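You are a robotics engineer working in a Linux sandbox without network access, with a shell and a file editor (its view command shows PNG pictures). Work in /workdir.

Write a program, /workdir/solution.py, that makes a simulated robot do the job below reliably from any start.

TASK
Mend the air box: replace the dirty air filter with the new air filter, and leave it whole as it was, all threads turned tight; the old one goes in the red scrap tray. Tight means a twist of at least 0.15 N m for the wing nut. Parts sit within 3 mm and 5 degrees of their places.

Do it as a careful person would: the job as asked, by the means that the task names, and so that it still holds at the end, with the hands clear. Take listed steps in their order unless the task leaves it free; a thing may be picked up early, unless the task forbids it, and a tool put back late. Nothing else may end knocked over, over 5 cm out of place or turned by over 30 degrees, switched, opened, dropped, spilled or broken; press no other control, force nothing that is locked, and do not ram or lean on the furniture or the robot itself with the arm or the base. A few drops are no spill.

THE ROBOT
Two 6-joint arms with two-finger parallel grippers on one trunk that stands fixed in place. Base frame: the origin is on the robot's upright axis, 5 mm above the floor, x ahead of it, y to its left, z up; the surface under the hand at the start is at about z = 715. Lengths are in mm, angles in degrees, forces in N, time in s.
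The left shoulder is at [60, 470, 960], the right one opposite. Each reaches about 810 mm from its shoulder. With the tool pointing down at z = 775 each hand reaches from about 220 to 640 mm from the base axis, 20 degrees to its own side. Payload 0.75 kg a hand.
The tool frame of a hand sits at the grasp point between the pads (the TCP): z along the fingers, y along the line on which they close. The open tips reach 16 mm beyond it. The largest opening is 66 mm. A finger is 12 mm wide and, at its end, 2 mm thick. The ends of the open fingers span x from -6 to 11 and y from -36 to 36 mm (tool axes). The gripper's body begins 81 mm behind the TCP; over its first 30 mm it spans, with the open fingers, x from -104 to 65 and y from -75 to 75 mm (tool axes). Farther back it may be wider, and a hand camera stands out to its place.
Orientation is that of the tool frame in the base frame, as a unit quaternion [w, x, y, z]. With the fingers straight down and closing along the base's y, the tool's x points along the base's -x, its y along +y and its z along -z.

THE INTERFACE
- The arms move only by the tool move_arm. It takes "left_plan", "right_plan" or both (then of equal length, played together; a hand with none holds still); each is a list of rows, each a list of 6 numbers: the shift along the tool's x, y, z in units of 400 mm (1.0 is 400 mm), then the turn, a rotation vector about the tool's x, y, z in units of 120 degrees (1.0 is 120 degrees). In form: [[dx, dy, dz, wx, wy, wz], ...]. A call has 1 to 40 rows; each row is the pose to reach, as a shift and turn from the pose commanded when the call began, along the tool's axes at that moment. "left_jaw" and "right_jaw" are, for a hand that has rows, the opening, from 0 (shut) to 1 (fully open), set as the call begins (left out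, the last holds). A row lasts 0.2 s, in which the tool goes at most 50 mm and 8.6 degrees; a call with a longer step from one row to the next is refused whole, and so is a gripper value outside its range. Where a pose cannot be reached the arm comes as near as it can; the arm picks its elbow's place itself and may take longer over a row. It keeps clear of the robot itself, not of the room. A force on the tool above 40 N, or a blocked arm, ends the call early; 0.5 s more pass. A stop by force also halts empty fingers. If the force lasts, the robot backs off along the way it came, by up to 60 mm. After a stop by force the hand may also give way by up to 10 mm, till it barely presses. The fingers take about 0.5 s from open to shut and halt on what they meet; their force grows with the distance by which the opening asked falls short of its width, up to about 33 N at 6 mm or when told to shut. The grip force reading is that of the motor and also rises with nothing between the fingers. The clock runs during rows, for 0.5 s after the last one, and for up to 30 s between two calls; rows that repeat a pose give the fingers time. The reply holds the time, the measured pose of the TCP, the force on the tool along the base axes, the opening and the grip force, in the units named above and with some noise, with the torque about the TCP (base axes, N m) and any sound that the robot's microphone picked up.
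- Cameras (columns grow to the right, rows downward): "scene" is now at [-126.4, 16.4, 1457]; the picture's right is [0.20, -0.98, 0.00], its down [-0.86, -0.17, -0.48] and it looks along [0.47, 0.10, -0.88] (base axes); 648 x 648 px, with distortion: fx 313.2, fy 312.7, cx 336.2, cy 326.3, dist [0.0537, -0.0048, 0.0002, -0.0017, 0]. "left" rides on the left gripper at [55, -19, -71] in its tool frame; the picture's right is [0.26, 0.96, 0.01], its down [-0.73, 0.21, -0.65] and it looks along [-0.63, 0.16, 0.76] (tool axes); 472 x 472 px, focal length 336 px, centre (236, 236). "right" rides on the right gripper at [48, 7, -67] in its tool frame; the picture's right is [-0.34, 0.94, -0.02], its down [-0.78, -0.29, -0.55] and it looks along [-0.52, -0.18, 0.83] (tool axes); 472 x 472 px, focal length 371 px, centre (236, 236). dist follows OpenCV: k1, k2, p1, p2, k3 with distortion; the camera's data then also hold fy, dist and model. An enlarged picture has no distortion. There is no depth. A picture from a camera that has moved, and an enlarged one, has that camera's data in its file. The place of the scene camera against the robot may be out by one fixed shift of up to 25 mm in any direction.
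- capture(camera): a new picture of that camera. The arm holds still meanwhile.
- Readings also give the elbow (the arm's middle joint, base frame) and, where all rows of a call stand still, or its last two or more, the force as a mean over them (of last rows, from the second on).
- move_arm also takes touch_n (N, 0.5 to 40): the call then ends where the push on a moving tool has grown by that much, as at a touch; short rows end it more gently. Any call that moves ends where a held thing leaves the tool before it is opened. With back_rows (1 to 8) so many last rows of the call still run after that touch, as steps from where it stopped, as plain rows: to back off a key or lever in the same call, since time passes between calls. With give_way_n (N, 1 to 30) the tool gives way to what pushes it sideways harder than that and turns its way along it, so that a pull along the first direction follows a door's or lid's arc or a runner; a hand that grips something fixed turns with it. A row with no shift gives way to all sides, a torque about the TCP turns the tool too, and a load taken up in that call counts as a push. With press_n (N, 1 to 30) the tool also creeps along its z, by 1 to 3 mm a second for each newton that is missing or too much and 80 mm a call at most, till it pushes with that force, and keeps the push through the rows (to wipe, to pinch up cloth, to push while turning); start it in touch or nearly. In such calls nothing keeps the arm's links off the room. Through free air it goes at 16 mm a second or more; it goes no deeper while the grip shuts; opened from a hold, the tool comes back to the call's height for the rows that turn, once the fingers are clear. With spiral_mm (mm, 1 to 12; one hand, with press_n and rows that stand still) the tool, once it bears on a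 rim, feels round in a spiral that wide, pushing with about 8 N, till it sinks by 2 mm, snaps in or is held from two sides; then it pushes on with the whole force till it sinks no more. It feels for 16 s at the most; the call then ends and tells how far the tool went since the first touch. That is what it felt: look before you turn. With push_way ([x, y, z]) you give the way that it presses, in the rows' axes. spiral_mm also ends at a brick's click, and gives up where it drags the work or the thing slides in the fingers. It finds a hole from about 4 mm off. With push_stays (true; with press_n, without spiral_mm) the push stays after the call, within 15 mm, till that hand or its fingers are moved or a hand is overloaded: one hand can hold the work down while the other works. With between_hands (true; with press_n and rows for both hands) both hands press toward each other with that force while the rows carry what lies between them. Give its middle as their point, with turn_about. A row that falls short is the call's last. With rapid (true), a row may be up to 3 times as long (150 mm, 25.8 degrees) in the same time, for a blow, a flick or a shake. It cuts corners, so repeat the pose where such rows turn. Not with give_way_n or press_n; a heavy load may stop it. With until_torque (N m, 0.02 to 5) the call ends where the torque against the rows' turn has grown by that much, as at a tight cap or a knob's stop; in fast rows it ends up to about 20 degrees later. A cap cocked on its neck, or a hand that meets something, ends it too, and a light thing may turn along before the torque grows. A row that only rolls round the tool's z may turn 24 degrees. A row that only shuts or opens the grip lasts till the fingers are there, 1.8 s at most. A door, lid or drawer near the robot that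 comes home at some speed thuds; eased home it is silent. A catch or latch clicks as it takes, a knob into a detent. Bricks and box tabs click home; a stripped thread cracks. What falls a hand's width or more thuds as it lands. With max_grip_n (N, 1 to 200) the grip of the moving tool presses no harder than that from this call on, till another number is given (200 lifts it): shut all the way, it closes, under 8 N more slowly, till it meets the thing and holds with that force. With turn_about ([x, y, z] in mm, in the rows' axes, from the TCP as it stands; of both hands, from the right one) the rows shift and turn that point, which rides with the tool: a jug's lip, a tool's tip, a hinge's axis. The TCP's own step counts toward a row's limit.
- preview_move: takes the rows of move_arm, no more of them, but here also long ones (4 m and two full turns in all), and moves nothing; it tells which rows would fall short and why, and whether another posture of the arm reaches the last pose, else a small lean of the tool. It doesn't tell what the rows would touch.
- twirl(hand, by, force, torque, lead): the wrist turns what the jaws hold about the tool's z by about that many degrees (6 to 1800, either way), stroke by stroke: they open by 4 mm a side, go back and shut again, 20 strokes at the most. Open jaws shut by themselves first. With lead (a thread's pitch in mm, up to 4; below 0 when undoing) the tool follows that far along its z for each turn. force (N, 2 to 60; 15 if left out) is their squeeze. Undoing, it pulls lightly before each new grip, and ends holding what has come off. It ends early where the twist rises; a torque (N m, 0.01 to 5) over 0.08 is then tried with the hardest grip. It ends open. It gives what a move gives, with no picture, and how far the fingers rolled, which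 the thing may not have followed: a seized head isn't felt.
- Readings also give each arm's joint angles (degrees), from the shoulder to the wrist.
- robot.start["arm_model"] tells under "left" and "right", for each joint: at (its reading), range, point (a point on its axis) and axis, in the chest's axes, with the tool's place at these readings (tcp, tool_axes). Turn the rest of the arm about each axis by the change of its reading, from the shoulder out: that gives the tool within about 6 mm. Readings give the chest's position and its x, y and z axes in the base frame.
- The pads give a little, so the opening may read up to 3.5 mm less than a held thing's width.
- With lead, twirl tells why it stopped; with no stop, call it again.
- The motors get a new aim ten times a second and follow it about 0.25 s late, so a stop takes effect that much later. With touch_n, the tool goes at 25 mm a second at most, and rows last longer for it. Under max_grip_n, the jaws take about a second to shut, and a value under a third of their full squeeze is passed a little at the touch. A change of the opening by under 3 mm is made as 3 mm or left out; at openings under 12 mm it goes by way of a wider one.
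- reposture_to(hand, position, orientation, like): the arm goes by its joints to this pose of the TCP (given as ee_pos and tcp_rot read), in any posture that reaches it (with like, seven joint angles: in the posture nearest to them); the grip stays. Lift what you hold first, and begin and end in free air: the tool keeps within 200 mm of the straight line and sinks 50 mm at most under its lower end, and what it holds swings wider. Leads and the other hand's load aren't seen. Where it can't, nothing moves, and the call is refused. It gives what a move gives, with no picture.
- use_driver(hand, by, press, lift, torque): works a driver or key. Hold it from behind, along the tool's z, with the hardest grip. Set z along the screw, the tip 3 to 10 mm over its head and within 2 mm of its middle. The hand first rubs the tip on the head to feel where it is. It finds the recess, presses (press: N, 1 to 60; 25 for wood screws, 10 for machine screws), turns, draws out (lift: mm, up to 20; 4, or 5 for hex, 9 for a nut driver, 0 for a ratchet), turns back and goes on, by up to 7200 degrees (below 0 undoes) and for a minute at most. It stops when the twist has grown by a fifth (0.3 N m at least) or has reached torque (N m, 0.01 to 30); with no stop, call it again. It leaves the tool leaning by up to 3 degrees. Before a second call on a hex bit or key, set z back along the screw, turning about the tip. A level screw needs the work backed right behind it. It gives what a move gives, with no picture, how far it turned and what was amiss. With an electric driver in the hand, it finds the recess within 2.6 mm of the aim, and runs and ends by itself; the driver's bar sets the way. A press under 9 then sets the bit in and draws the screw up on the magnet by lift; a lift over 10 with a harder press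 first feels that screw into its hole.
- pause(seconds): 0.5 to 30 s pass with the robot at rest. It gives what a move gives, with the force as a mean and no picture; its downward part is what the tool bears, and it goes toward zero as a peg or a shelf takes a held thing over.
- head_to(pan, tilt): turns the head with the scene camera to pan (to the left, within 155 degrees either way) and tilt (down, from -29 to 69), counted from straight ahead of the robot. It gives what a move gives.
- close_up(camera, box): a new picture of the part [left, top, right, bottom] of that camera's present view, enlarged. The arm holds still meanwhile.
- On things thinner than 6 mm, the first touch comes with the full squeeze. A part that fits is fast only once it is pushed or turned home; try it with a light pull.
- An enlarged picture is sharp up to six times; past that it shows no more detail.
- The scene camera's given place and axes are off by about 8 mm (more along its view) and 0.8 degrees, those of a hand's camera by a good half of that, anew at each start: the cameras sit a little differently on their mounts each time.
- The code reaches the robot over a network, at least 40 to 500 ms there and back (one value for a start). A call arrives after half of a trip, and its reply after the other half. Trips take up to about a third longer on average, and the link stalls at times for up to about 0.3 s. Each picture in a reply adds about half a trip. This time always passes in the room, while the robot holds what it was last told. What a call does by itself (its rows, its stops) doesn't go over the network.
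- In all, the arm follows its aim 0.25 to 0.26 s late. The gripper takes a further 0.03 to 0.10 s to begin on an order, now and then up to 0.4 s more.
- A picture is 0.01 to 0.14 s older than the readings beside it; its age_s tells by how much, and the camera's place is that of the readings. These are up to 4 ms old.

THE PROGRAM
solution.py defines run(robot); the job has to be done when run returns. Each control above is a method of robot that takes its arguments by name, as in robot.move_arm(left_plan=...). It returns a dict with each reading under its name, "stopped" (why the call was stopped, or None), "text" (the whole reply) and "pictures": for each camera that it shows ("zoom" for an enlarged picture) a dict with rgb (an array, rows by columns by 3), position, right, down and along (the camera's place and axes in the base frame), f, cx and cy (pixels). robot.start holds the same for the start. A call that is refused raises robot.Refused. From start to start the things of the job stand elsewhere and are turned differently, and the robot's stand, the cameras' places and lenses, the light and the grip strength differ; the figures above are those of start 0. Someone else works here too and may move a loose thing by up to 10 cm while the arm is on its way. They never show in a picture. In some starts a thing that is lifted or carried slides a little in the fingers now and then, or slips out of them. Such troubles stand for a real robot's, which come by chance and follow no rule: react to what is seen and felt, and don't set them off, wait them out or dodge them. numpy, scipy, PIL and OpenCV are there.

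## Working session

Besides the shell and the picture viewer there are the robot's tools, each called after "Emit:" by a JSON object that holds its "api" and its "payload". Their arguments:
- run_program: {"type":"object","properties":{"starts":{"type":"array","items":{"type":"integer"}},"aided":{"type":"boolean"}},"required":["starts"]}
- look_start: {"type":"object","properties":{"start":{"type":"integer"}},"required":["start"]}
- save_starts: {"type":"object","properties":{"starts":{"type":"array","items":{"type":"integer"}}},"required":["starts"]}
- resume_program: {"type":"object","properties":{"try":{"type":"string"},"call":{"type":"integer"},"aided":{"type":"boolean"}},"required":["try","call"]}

Start 0 reads:
time: 0.0
left_ee_pos: [335.1, 114.4, 998.9]
left_tcp_rot: [-0.004, 0.001, 1.0, 0.006]
left_wrist_force: [-0.1, -1.2, 0.5]
left_ft_torque: [0.01, 0.0, -0.01]
left_opening: 66.0
left_finger_force: 0.0
left_joint angles: [52.3, 19.0, 0.0, 75.9, 0.0, 86.0, 52.2]
left_elbow: [154.0, 348.0, 1224.0]
right_ee_pos: [337.8, -105.5, 1047.2]
right_tcp_rot: [-0.004, -0.001, 1.0, -0.006]
right_wrist_force: [-0.7, -0.7, 0.6]
right_ft_torque: [0.01, 0.01, 0.02]
right_opening: 66.0
right_finger_force: 0.2
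right_joint angles: [52.7, 20.9, 0.0, 63.8, 0.0, 96.2, 52.6]
right_elbow: [157.9, -341.0, 1219.0]
chest position: [0.1, 0.1, 960.0]
chest axes: [[1.0, -0.0003, 0.0], [0.0003, 1.0, 0.0], [0.0, 0.0, 1.0]]
head pan, tilt: [11.5, 61.3]
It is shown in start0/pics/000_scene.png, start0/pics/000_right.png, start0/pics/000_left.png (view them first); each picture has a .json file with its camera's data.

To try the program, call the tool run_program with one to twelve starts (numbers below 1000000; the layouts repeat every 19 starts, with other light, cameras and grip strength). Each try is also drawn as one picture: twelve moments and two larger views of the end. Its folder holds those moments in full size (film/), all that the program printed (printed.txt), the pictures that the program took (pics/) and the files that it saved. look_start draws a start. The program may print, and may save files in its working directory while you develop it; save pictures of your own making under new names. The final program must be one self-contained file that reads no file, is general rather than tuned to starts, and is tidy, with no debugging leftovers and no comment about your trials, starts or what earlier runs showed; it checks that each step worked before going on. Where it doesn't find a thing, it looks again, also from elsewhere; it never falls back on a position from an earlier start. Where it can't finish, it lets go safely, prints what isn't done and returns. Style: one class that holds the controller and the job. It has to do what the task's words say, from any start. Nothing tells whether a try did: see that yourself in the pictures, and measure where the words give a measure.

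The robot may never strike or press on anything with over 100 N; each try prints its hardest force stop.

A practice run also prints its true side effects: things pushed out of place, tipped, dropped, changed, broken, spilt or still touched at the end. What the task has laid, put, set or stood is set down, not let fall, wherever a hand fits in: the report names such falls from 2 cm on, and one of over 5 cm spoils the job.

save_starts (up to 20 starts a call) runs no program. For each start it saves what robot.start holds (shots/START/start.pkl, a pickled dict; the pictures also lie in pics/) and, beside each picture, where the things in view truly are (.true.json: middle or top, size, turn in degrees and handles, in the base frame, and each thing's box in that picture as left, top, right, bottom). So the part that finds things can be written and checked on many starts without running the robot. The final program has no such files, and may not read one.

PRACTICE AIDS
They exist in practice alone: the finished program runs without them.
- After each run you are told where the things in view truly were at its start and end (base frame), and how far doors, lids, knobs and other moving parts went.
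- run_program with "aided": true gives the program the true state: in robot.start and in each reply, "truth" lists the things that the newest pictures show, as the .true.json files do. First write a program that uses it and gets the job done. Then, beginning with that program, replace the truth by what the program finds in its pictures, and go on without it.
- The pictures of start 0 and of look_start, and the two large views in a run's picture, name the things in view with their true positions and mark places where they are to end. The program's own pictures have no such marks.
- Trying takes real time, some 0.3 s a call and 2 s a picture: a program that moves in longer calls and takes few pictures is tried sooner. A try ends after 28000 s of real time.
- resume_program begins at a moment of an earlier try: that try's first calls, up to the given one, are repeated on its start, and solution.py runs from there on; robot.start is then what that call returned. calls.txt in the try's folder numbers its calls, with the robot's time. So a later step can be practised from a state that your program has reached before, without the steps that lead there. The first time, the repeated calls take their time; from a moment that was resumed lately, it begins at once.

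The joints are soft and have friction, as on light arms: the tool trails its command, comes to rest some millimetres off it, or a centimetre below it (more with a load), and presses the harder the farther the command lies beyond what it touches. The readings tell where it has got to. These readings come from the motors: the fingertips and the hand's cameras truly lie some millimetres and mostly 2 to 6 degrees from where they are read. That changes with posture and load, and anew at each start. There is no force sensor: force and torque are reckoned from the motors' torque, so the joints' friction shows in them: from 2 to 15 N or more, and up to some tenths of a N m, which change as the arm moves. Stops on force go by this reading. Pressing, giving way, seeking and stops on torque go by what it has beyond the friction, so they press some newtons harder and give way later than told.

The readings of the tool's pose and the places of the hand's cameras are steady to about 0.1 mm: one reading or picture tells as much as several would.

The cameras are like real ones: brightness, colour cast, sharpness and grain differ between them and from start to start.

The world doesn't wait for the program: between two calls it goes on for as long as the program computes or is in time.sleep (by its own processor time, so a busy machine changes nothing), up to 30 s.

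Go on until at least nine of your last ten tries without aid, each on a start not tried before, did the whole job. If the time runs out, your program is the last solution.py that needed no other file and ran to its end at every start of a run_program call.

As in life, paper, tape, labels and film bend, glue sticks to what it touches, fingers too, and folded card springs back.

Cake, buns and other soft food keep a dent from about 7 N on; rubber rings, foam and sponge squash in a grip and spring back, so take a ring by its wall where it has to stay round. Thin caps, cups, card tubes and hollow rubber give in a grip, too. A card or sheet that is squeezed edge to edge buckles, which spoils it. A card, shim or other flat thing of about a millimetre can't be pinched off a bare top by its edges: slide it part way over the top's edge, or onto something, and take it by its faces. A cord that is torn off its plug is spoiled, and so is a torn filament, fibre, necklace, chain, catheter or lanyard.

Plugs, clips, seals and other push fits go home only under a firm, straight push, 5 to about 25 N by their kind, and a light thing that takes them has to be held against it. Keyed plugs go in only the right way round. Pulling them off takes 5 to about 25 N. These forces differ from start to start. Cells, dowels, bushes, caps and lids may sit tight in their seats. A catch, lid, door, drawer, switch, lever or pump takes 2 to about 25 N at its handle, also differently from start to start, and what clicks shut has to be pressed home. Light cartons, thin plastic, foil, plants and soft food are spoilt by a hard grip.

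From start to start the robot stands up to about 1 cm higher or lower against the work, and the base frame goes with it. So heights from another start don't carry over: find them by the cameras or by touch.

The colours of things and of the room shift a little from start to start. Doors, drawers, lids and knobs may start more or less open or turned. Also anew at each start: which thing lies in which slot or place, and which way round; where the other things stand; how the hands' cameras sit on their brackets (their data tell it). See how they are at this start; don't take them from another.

```bash
cd /workdir && ls -laR . | head -50 && for f in start0/pics/*.json; do echo $f; cat $f; echo; done; nproc; free -g; python3 -c "import cv2, scipy, numpy; print(cv2.__version__, scipy.__version__, numpy.__version__)"; pip list 2>/dev/null
```

```text
.:
total 16
drwxr-xr-x  4 agent agent 4096 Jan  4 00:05 .
drwxr-xr-x 22 root  root  4096 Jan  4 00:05 ..
drwxr-xr-x  2 agent agent 4096 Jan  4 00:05 pics
drwxr-xr-x  3 agent agent 4096 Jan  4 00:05 start0

./pics:
total 8
drwxr-xr-x 2 agent agent 4096 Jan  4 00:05 .
drwxr-xr-x 4 agent agent 4096 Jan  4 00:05 ..

./start0:
total 12
drwxr-xr-x 3 agent agent 4096 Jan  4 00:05 .
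drwxr-xr-x 4 agent agent 4096 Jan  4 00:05 ..
drwxr-xr-x 2 agent agent 4096 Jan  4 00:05 pics

./start0/pics:
total 1236
drwxr-xr-x 2 agent agent   4096 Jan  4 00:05 .
drwxr-xr-x 3 agent agent   4096 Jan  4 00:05 ..
-rw-r--r-- 1 agent agent    195 Jan  1  1970 000_left.json
-rw-r--r-- 1 agent agent 348073 Jan  1  1970 000_left.png
-rw-r--r-- 1 agent agent    195 Jan  1  1970 000_right.json
-rw-r--r-- 1 agent agent 244276 Jan  1  1970 000_right.png
-rw-r--r-- 1 agent agent    272 Jan  1  1970 000_scene.json
-rw-r--r-- 1 agent agent 648508 Jan  1  1970 000_scene.png
start0/pics/000_left.json
{"position": [280.7, 94.1, 1069.0], "right": [-0.2624, 0.9649, -0.0019], "down": [0.7336, 0.2008, 0.6493], "along": [0.6269, 0.169, -0.7605], "f": 336.0, "cx": 236.0, "cy": 236.0, "age_s": 0.025}
start0/pics/000_right.json
{"position": [289.5, -98.2, 1114.8], "right": [0.3388, 0.9409, 0.0002], "down": [0.7857, -0.2831, 0.55], "along": [0.5176, -0.1863, -0.8351], "f": 370.9, "cx": 236.0, "cy": 236.0, "age_s": 0.025}
start0/pics/000_scene.json
{"position": [-126.4, 16.4, 1457.0], "right": [0.1992, -0.98, 0.0], "down": [-0.8594, -0.1747, -0.4806], "along": [0.471, 0.0957, -0.8769], "f": 313.2, "cx": 336.2, "cy": 326.3, "fy": 312.7, "dist": [0.0537, -0.0048, 0.0002, -0.0017, 0], "model": "radial", "age_s": 0.055}
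2
               total        used        free      shared  buff/cache   available
Mem:               3           0           3           0           0           3
Swap:              0           0           0
4.12.0 1.16.1 2.3.5
```

View /workdir/start0/pics/000_scene.png

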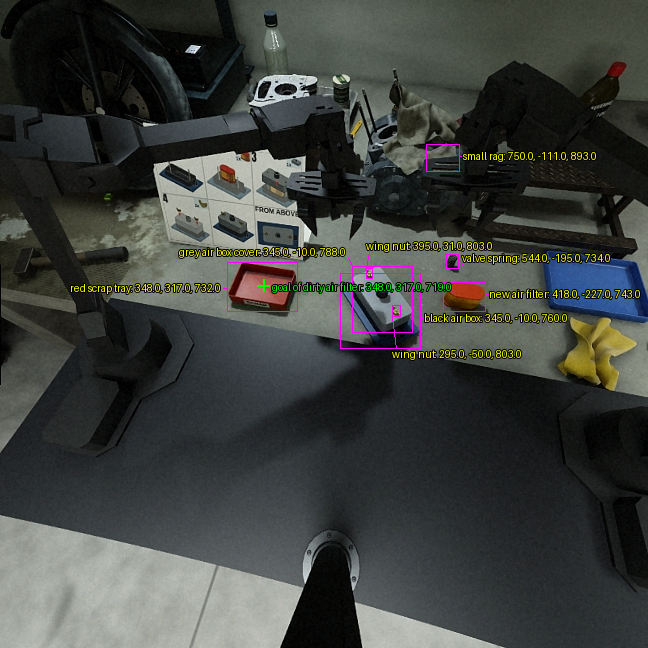

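View /workdir/start0/pics/000_right.png

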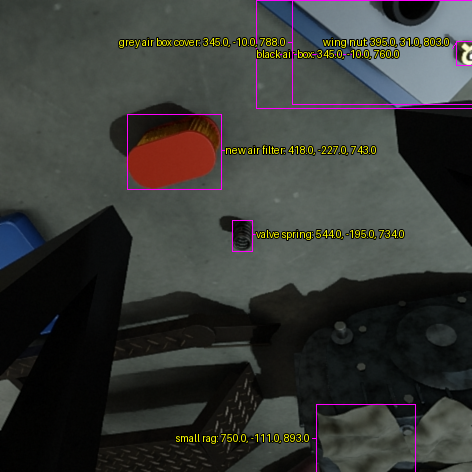

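View /workdir/start0/pics/000_left.png

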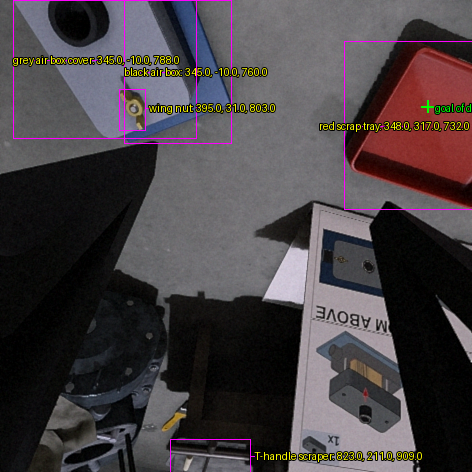

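Emit:
{"api": "save_starts", "payload": {"starts": [0,1,2,3,4,5,6,7,8,9,10,11,12,13,14,15,16,17,18]}}

```text
shots/0: start.pkl, pics/000_scene.true.json, pics/000_right.true.json, pics/000_left.true.json
shots/1: start.pkl, pics/000_scene.true.json, pics/000_right.true.json, pics/000_left.true.json
shots/2: start.pkl, pics/000_scene.true.json, pics/000_right.true.json, pics/000_left.true.json
shots/3: start.pkl, pics/000_scene.true.json, pics/000_right.true.json, pics/000_left.true.json
shots/4: start.pkl, pics/000_scene.true.json, pics/000_right.true.json, pics/000_left.true.json
shots/5: start.pkl, pics/000_scene.true.json, pics/000_right.true.json, pics/000_left.true.json
shots/6: start.pkl, pics/000_scene.true.json, pics/000_right.true.json, pics/000_left.true.json
shots/7: start.pkl, pics/000_scene.true.json, pics/000_right.true.json, pics/000_left.true.json
shots/8: start.pkl, pics/000_scene.true.json, pics/000_right.true.json, pics/000_left.true.json
shots/9: start.pkl, pics/000_scene.true.json, pics/000_right.true.json, pics/000_left.true.json
shots/10: start.pkl, pics/000_scene.true.json, pics/000_right.true.json, pics/000_left.true.json
shots/11: start.pkl, pics/000_scene.true.json, pics/000_right.true.json, pics/000_left.true.json
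shots/12: start.pkl, pics/000_scene.true.json, pics/000_right.true.json, pics/000_left.true.json
shots/13: start.pkl, pics/000_scene.true.json, pics/000_right.true.json, pics/000_left.true.json
shots/14: start.pkl, pics/000_scene.true.json, pics/000_right.true.json, pics/000_left.true.json
shots/15: start.pkl, pics/000_scene.true.json, pics/000_right.true.json, pics/000_left.true.json
shots/16: start.pkl, pics/000_scene.true.json, pics/000_right.true.json, pics/000_left.true.json
shots/17: start.pkl, pics/000_scene.true.json, pics/000_right.true.json, pics/000_left.true.json
shots/18: start.pkl, pics/000_scene.true.json, pics/000_right.true.json, pics/000_left.true.json
```

```bash
cd /workdir && ls shots/0 shots/0/pics; cat shots/0/pics/000_scene.true.json; echo; python3 -c "
import pickle
d=pickle.load(open('shots/0/start.pkl','rb'))
for k,v in d.items():
    if k=='pictures':
        for c,p in v.items():
            print(c,{a:(b if a!='rgb' else b.shape) for a,b in p.items()})
    else: print(k,':',v)
"
```

```text
shots/0:
pics
start.pkl

shots/0/pics:
000_left.json
000_left.png
000_left.true.json
000_right.json
000_right.png
000_right.true.json
000_scene.json
000_scene.png
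000_scene.true.json
{"time_s": 0.0, "things": [{"name": "black air box", "centre": [345.0, -10.0, 760.0], "size": [220.0, 120.0, 91.0], "yaw": -141.0, "tilt": 0, "foot_top_z": [715.0, 806.0], "box": [340, 273, 420, 348]}, {"name": "new air filter", "centre": [418.0, -227.0, 743.0], "size": [91.0, 47.0, 56.0], "yaw": -90.0, "tilt": 0, "foot_top_z": [715.0, 771.0], "box": [443, 282, 485, 311]}, {"name": "grey air box cover", "centre": [345.0, -10.0, 788.0], "size": [164.0, 86.0, 66.0], "yaw": -141.0, "tilt": 0, "foot_top_z": [755.0, 821.0], "box": [352, 266, 412, 332]}, {"name": "wing nut", "centre": [395.0, 31.0, 803.0], "size": [31.0, 14.0, 17.0], "yaw": -141.0, "tilt": 0, "foot_top_z": [795.0, 812.0], "box": [366, 268, 372, 278]}, {"name": "wing nut", "centre": [295.0, -50.0, 803.0], "size": [31.0, 14.0, 17.0], "yaw": -141.0, "tilt": 0, "foot_top_z": [795.0, 812.0], "box": [392, 305, 400, 316]}, {"name": "scrap", "top": [348.0, 317.0, 719.0], "size": [154.0, 114.0], "yaw": -90.0}, {"name": "red scrap tray", "centre": [348.0, 317.0, 732.0], "size": [160.0, 120.0, 35.0], "yaw": -90.0, "tilt": 0, "foot_top_z": [715.0, 750.0], "box": [227, 262, 297, 311]}, {"name": "valve spring", "centre": [544.0, -195.0, 734.0], "size": [24.0, 24.0, 38.0], "yaw": -125.0, "tilt": 0, "foot_top_z": [715.0, 753.0], "box": [446, 254, 458, 268]}, {"name": "small rag", "centre": [750.0, -111.0, 893.0], "corners": [[810.0, -141.0, 904.0], [792.0, -62.0, 896.0], [689.0, -80.0, 885.0], [710.0, -154.0, 872.0]], "top_z": 910.0, "own_corners": [[689.0, -80.0, 885.0], [710.0, -154.0, 872.0], [810.0, -141.0, 904.0], [792.0, -62.0, 896.0]], "lies_open": 0.79, "box": [426, 144, 459, 171]}, {"name": "T-handle scraper", "centre": [823.0, 211.0, 909.0], "size": [206.0, 100.0, 12.0], "yaw": -171.0, "tilt": 1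, "foot_top_z": [901.0, 917.0]}]}
stopped : None
text : time: 0.0
left_ee_pos: [335.1, 114.4, 998.9]
left_tcp_rot: [-0.004, 0.001, 1.0, 0.006]
left_wrist_force: [-0.1, -1.2, 0.5]
left_ft_torque: [0.01, 0.0, -0.01]
left_opening: 66.0
left_finger_force: 0.0
left_joint angles: [52.3, 19.0, 0.0, 75.9, 0.0, 86.0, 52.2]
left_elbow: [154.0, 348.0, 1224.0]
right_ee_pos: [337.8, -105.5, 1047.2]
right_tcp_rot: [-0.004, -0.001, 1.0, -0.006]
right_wrist_force: [-0.7, -0.7, 0.6]
right_ft_torque: [0.01, 0.01, 0.02]
right_opening: 66.0
right_finger_force: 0.2
right_joint angles: [52.7, 20.9, 0.0, 63.8, 0.0, 96.2, 52.6]
right_elbow: [157.9, -341.0, 1219.0]
chest position: [0.1, 0.1, 960.0]
chest axes: [[1.0, -0.0003, 0.0], [0.0003, 1.0, 0.0], [0.0, 0.0, 1.0]]
head pan, tilt: [11.5, 61.3]
time : 0.0
left_ee_pos : [335.1, 114.4, 998.9]
left_tcp_rot : [-0.004, 0.001, 1.0, 0.006]
left_wrist_force : [-0.1, -1.2, 0.5]
left_ft_torque : [0.01, 0.0, -0.01]
left_opening : 66.0
left_finger_force : 0.0
left_joint angles : [52.3, 19.0, 0.0, 75.9, 0.0, 86.0, 52.2]
left_elbow : [154.0, 348.0, 1224.0]
right_ee_pos : [337.8, -105.5, 1047.2]
right_tcp_rot : [-0.004, -0.001, 1.0, -0.006]
right_wrist_force : [-0.7, -0.7, 0.6]
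right_ft_torque : [0.01, 0.01, 0.02]
right_opening : 66.0
right_finger_force : 0.2
right_joint angles : [52.7, 20.9, 0.0, 63.8, 0.0, 96.2, 52.6]
right_elbow : [157.9, -341.0, 1219.0]
chest position : [0.1, 0.1, 960.0]
chest axes : [[1.0, -0.0003, 0.0], [0.0003, 1.0, 0.0], [0.0, 0.0, 1.0]]
head pan, tilt : [11.5, 61.3]
scene {'position': array([-126.4,   16.4, 1457. ]), 'right': array([ 0.1992, -0.98  ,  0.    ]), 'down': array([-0.8594, -0.1747, -0.4806]), 'along': array([ 0.471 ,  0.0957, -0.8769]), 'f': 313.2, 'cx': 336.2, 'cy': 326.3, 'fy': 312.7, 'dist': array([ 0.0537, -0.0048,  0.0002, -0.0017,  0.    ]), 'model': 'radial', 'age_s': 0.055, 'rgb': (648, 648, 3)}
right {'position': array([ 289.5,  -98.2, 1114.8]), 'right': array([3.388e-01, 9.409e-01, 2.000e-04]), 'down': array([ 0.7857, -0.2831,  0.55  ]), 'along': array([ 0.5176, -0.1863, -0.8351]), 'f': 370.9, 'cx': 236.0, 'cy': 236.0, 'age_s': 0.025, 'rgb': (472, 472, 3)}
left {'position': array([ 280.7,   94.1, 1069. ]), 'right': array([-0.2624,  0.9649, -0.0019]), 'down': array([0.7336, 0.2008, 0.6493]), 'along': array([ 0.6269,  0.169 , -0.7605]), 'f': 336.0, 'cx': 236.0, 'cy': 236.0, 'age_s': 0.025, 'rgb': (472, 472, 3)}
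arm_model : {'left': {'at': [52.28, 19.0, 0.01, 75.93, -0.01, 86.0, 52.17], 'range': [[-175.0, 175.0], [-104.0, 70.0], [0.0, 0.0], [2.0, 178.0], [-175.0, 175.0], [-105.0, 126.0], [-175.0, 175.0]], 'point': [[60.0, 470.0, -48.1], [60.0, 470.0, 0.0], [60.0, 470.0, 0.0], [154.2, 348.2, 264.3], [276.1, 190.6, 247.1], [337.1, 111.8, 238.5], [336.1, 113.2, 133.8]], 'axis': [[0.0, 0.0, -1.0], [0.791, 0.6119, 0.0], [0.0, 0.0, 0.0], [0.791, 0.6119, 0.0], [-0.6096, 0.7881, 0.0858], [0.791, 0.6119, 0.0001], [0.0097, -0.0128, 0.9999]], 'slides': [False, False, False, False, False, False, False], 'tcp': [335.2, 114.4, 38.8], 'tool_axes': [[-1.0, 0.001, 0.009], [0.0011, 0.9999, 0.0128], [-0.0089, 0.0128, -0.9999]]}, 'right': {'at': [52.7, 20.91, 0.0, 63.76, 0.03, 96.21, 52.55], 'range': [[-175.0, 175.0], [-104.0, 70.0], [0.0, 0.0], [2.0, 178.0], [-175.0, 175.0], [-105.0, 126.0], [-175.0, 175.0]], 'point': [[60.0, -470.0, -48.0], [60.0, -470.0, 0.0], [60.0, -470.0, 0.0], [158.6, -340.6, 259.0], [279.3, -182.2, 277.6], [339.6, -102.9, 286.9], [338.6, -104.2, 182.1]], 'axis': [[0.0, 0.0, 1.0], [-0.7955, 0.6059, 0.0], [0.0, 0.0, 0.0], [-0.7955, 0.6059, 0.0], [0.6033, 0.7921, 0.0929], [-0.7955, 0.6059, 0.0005], [-0.0097, -0.0119, -0.9999]], 'slides': [False, False, False, False, False, False, False], 'tcp': [337.7, -105.3, 87.1], 'tool_axes': [[-1.0, -0.0018, 0.0089], [-0.0019, 0.9999, -0.0119], [-0.0089, -0.0119, -0.9999]]}}
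```

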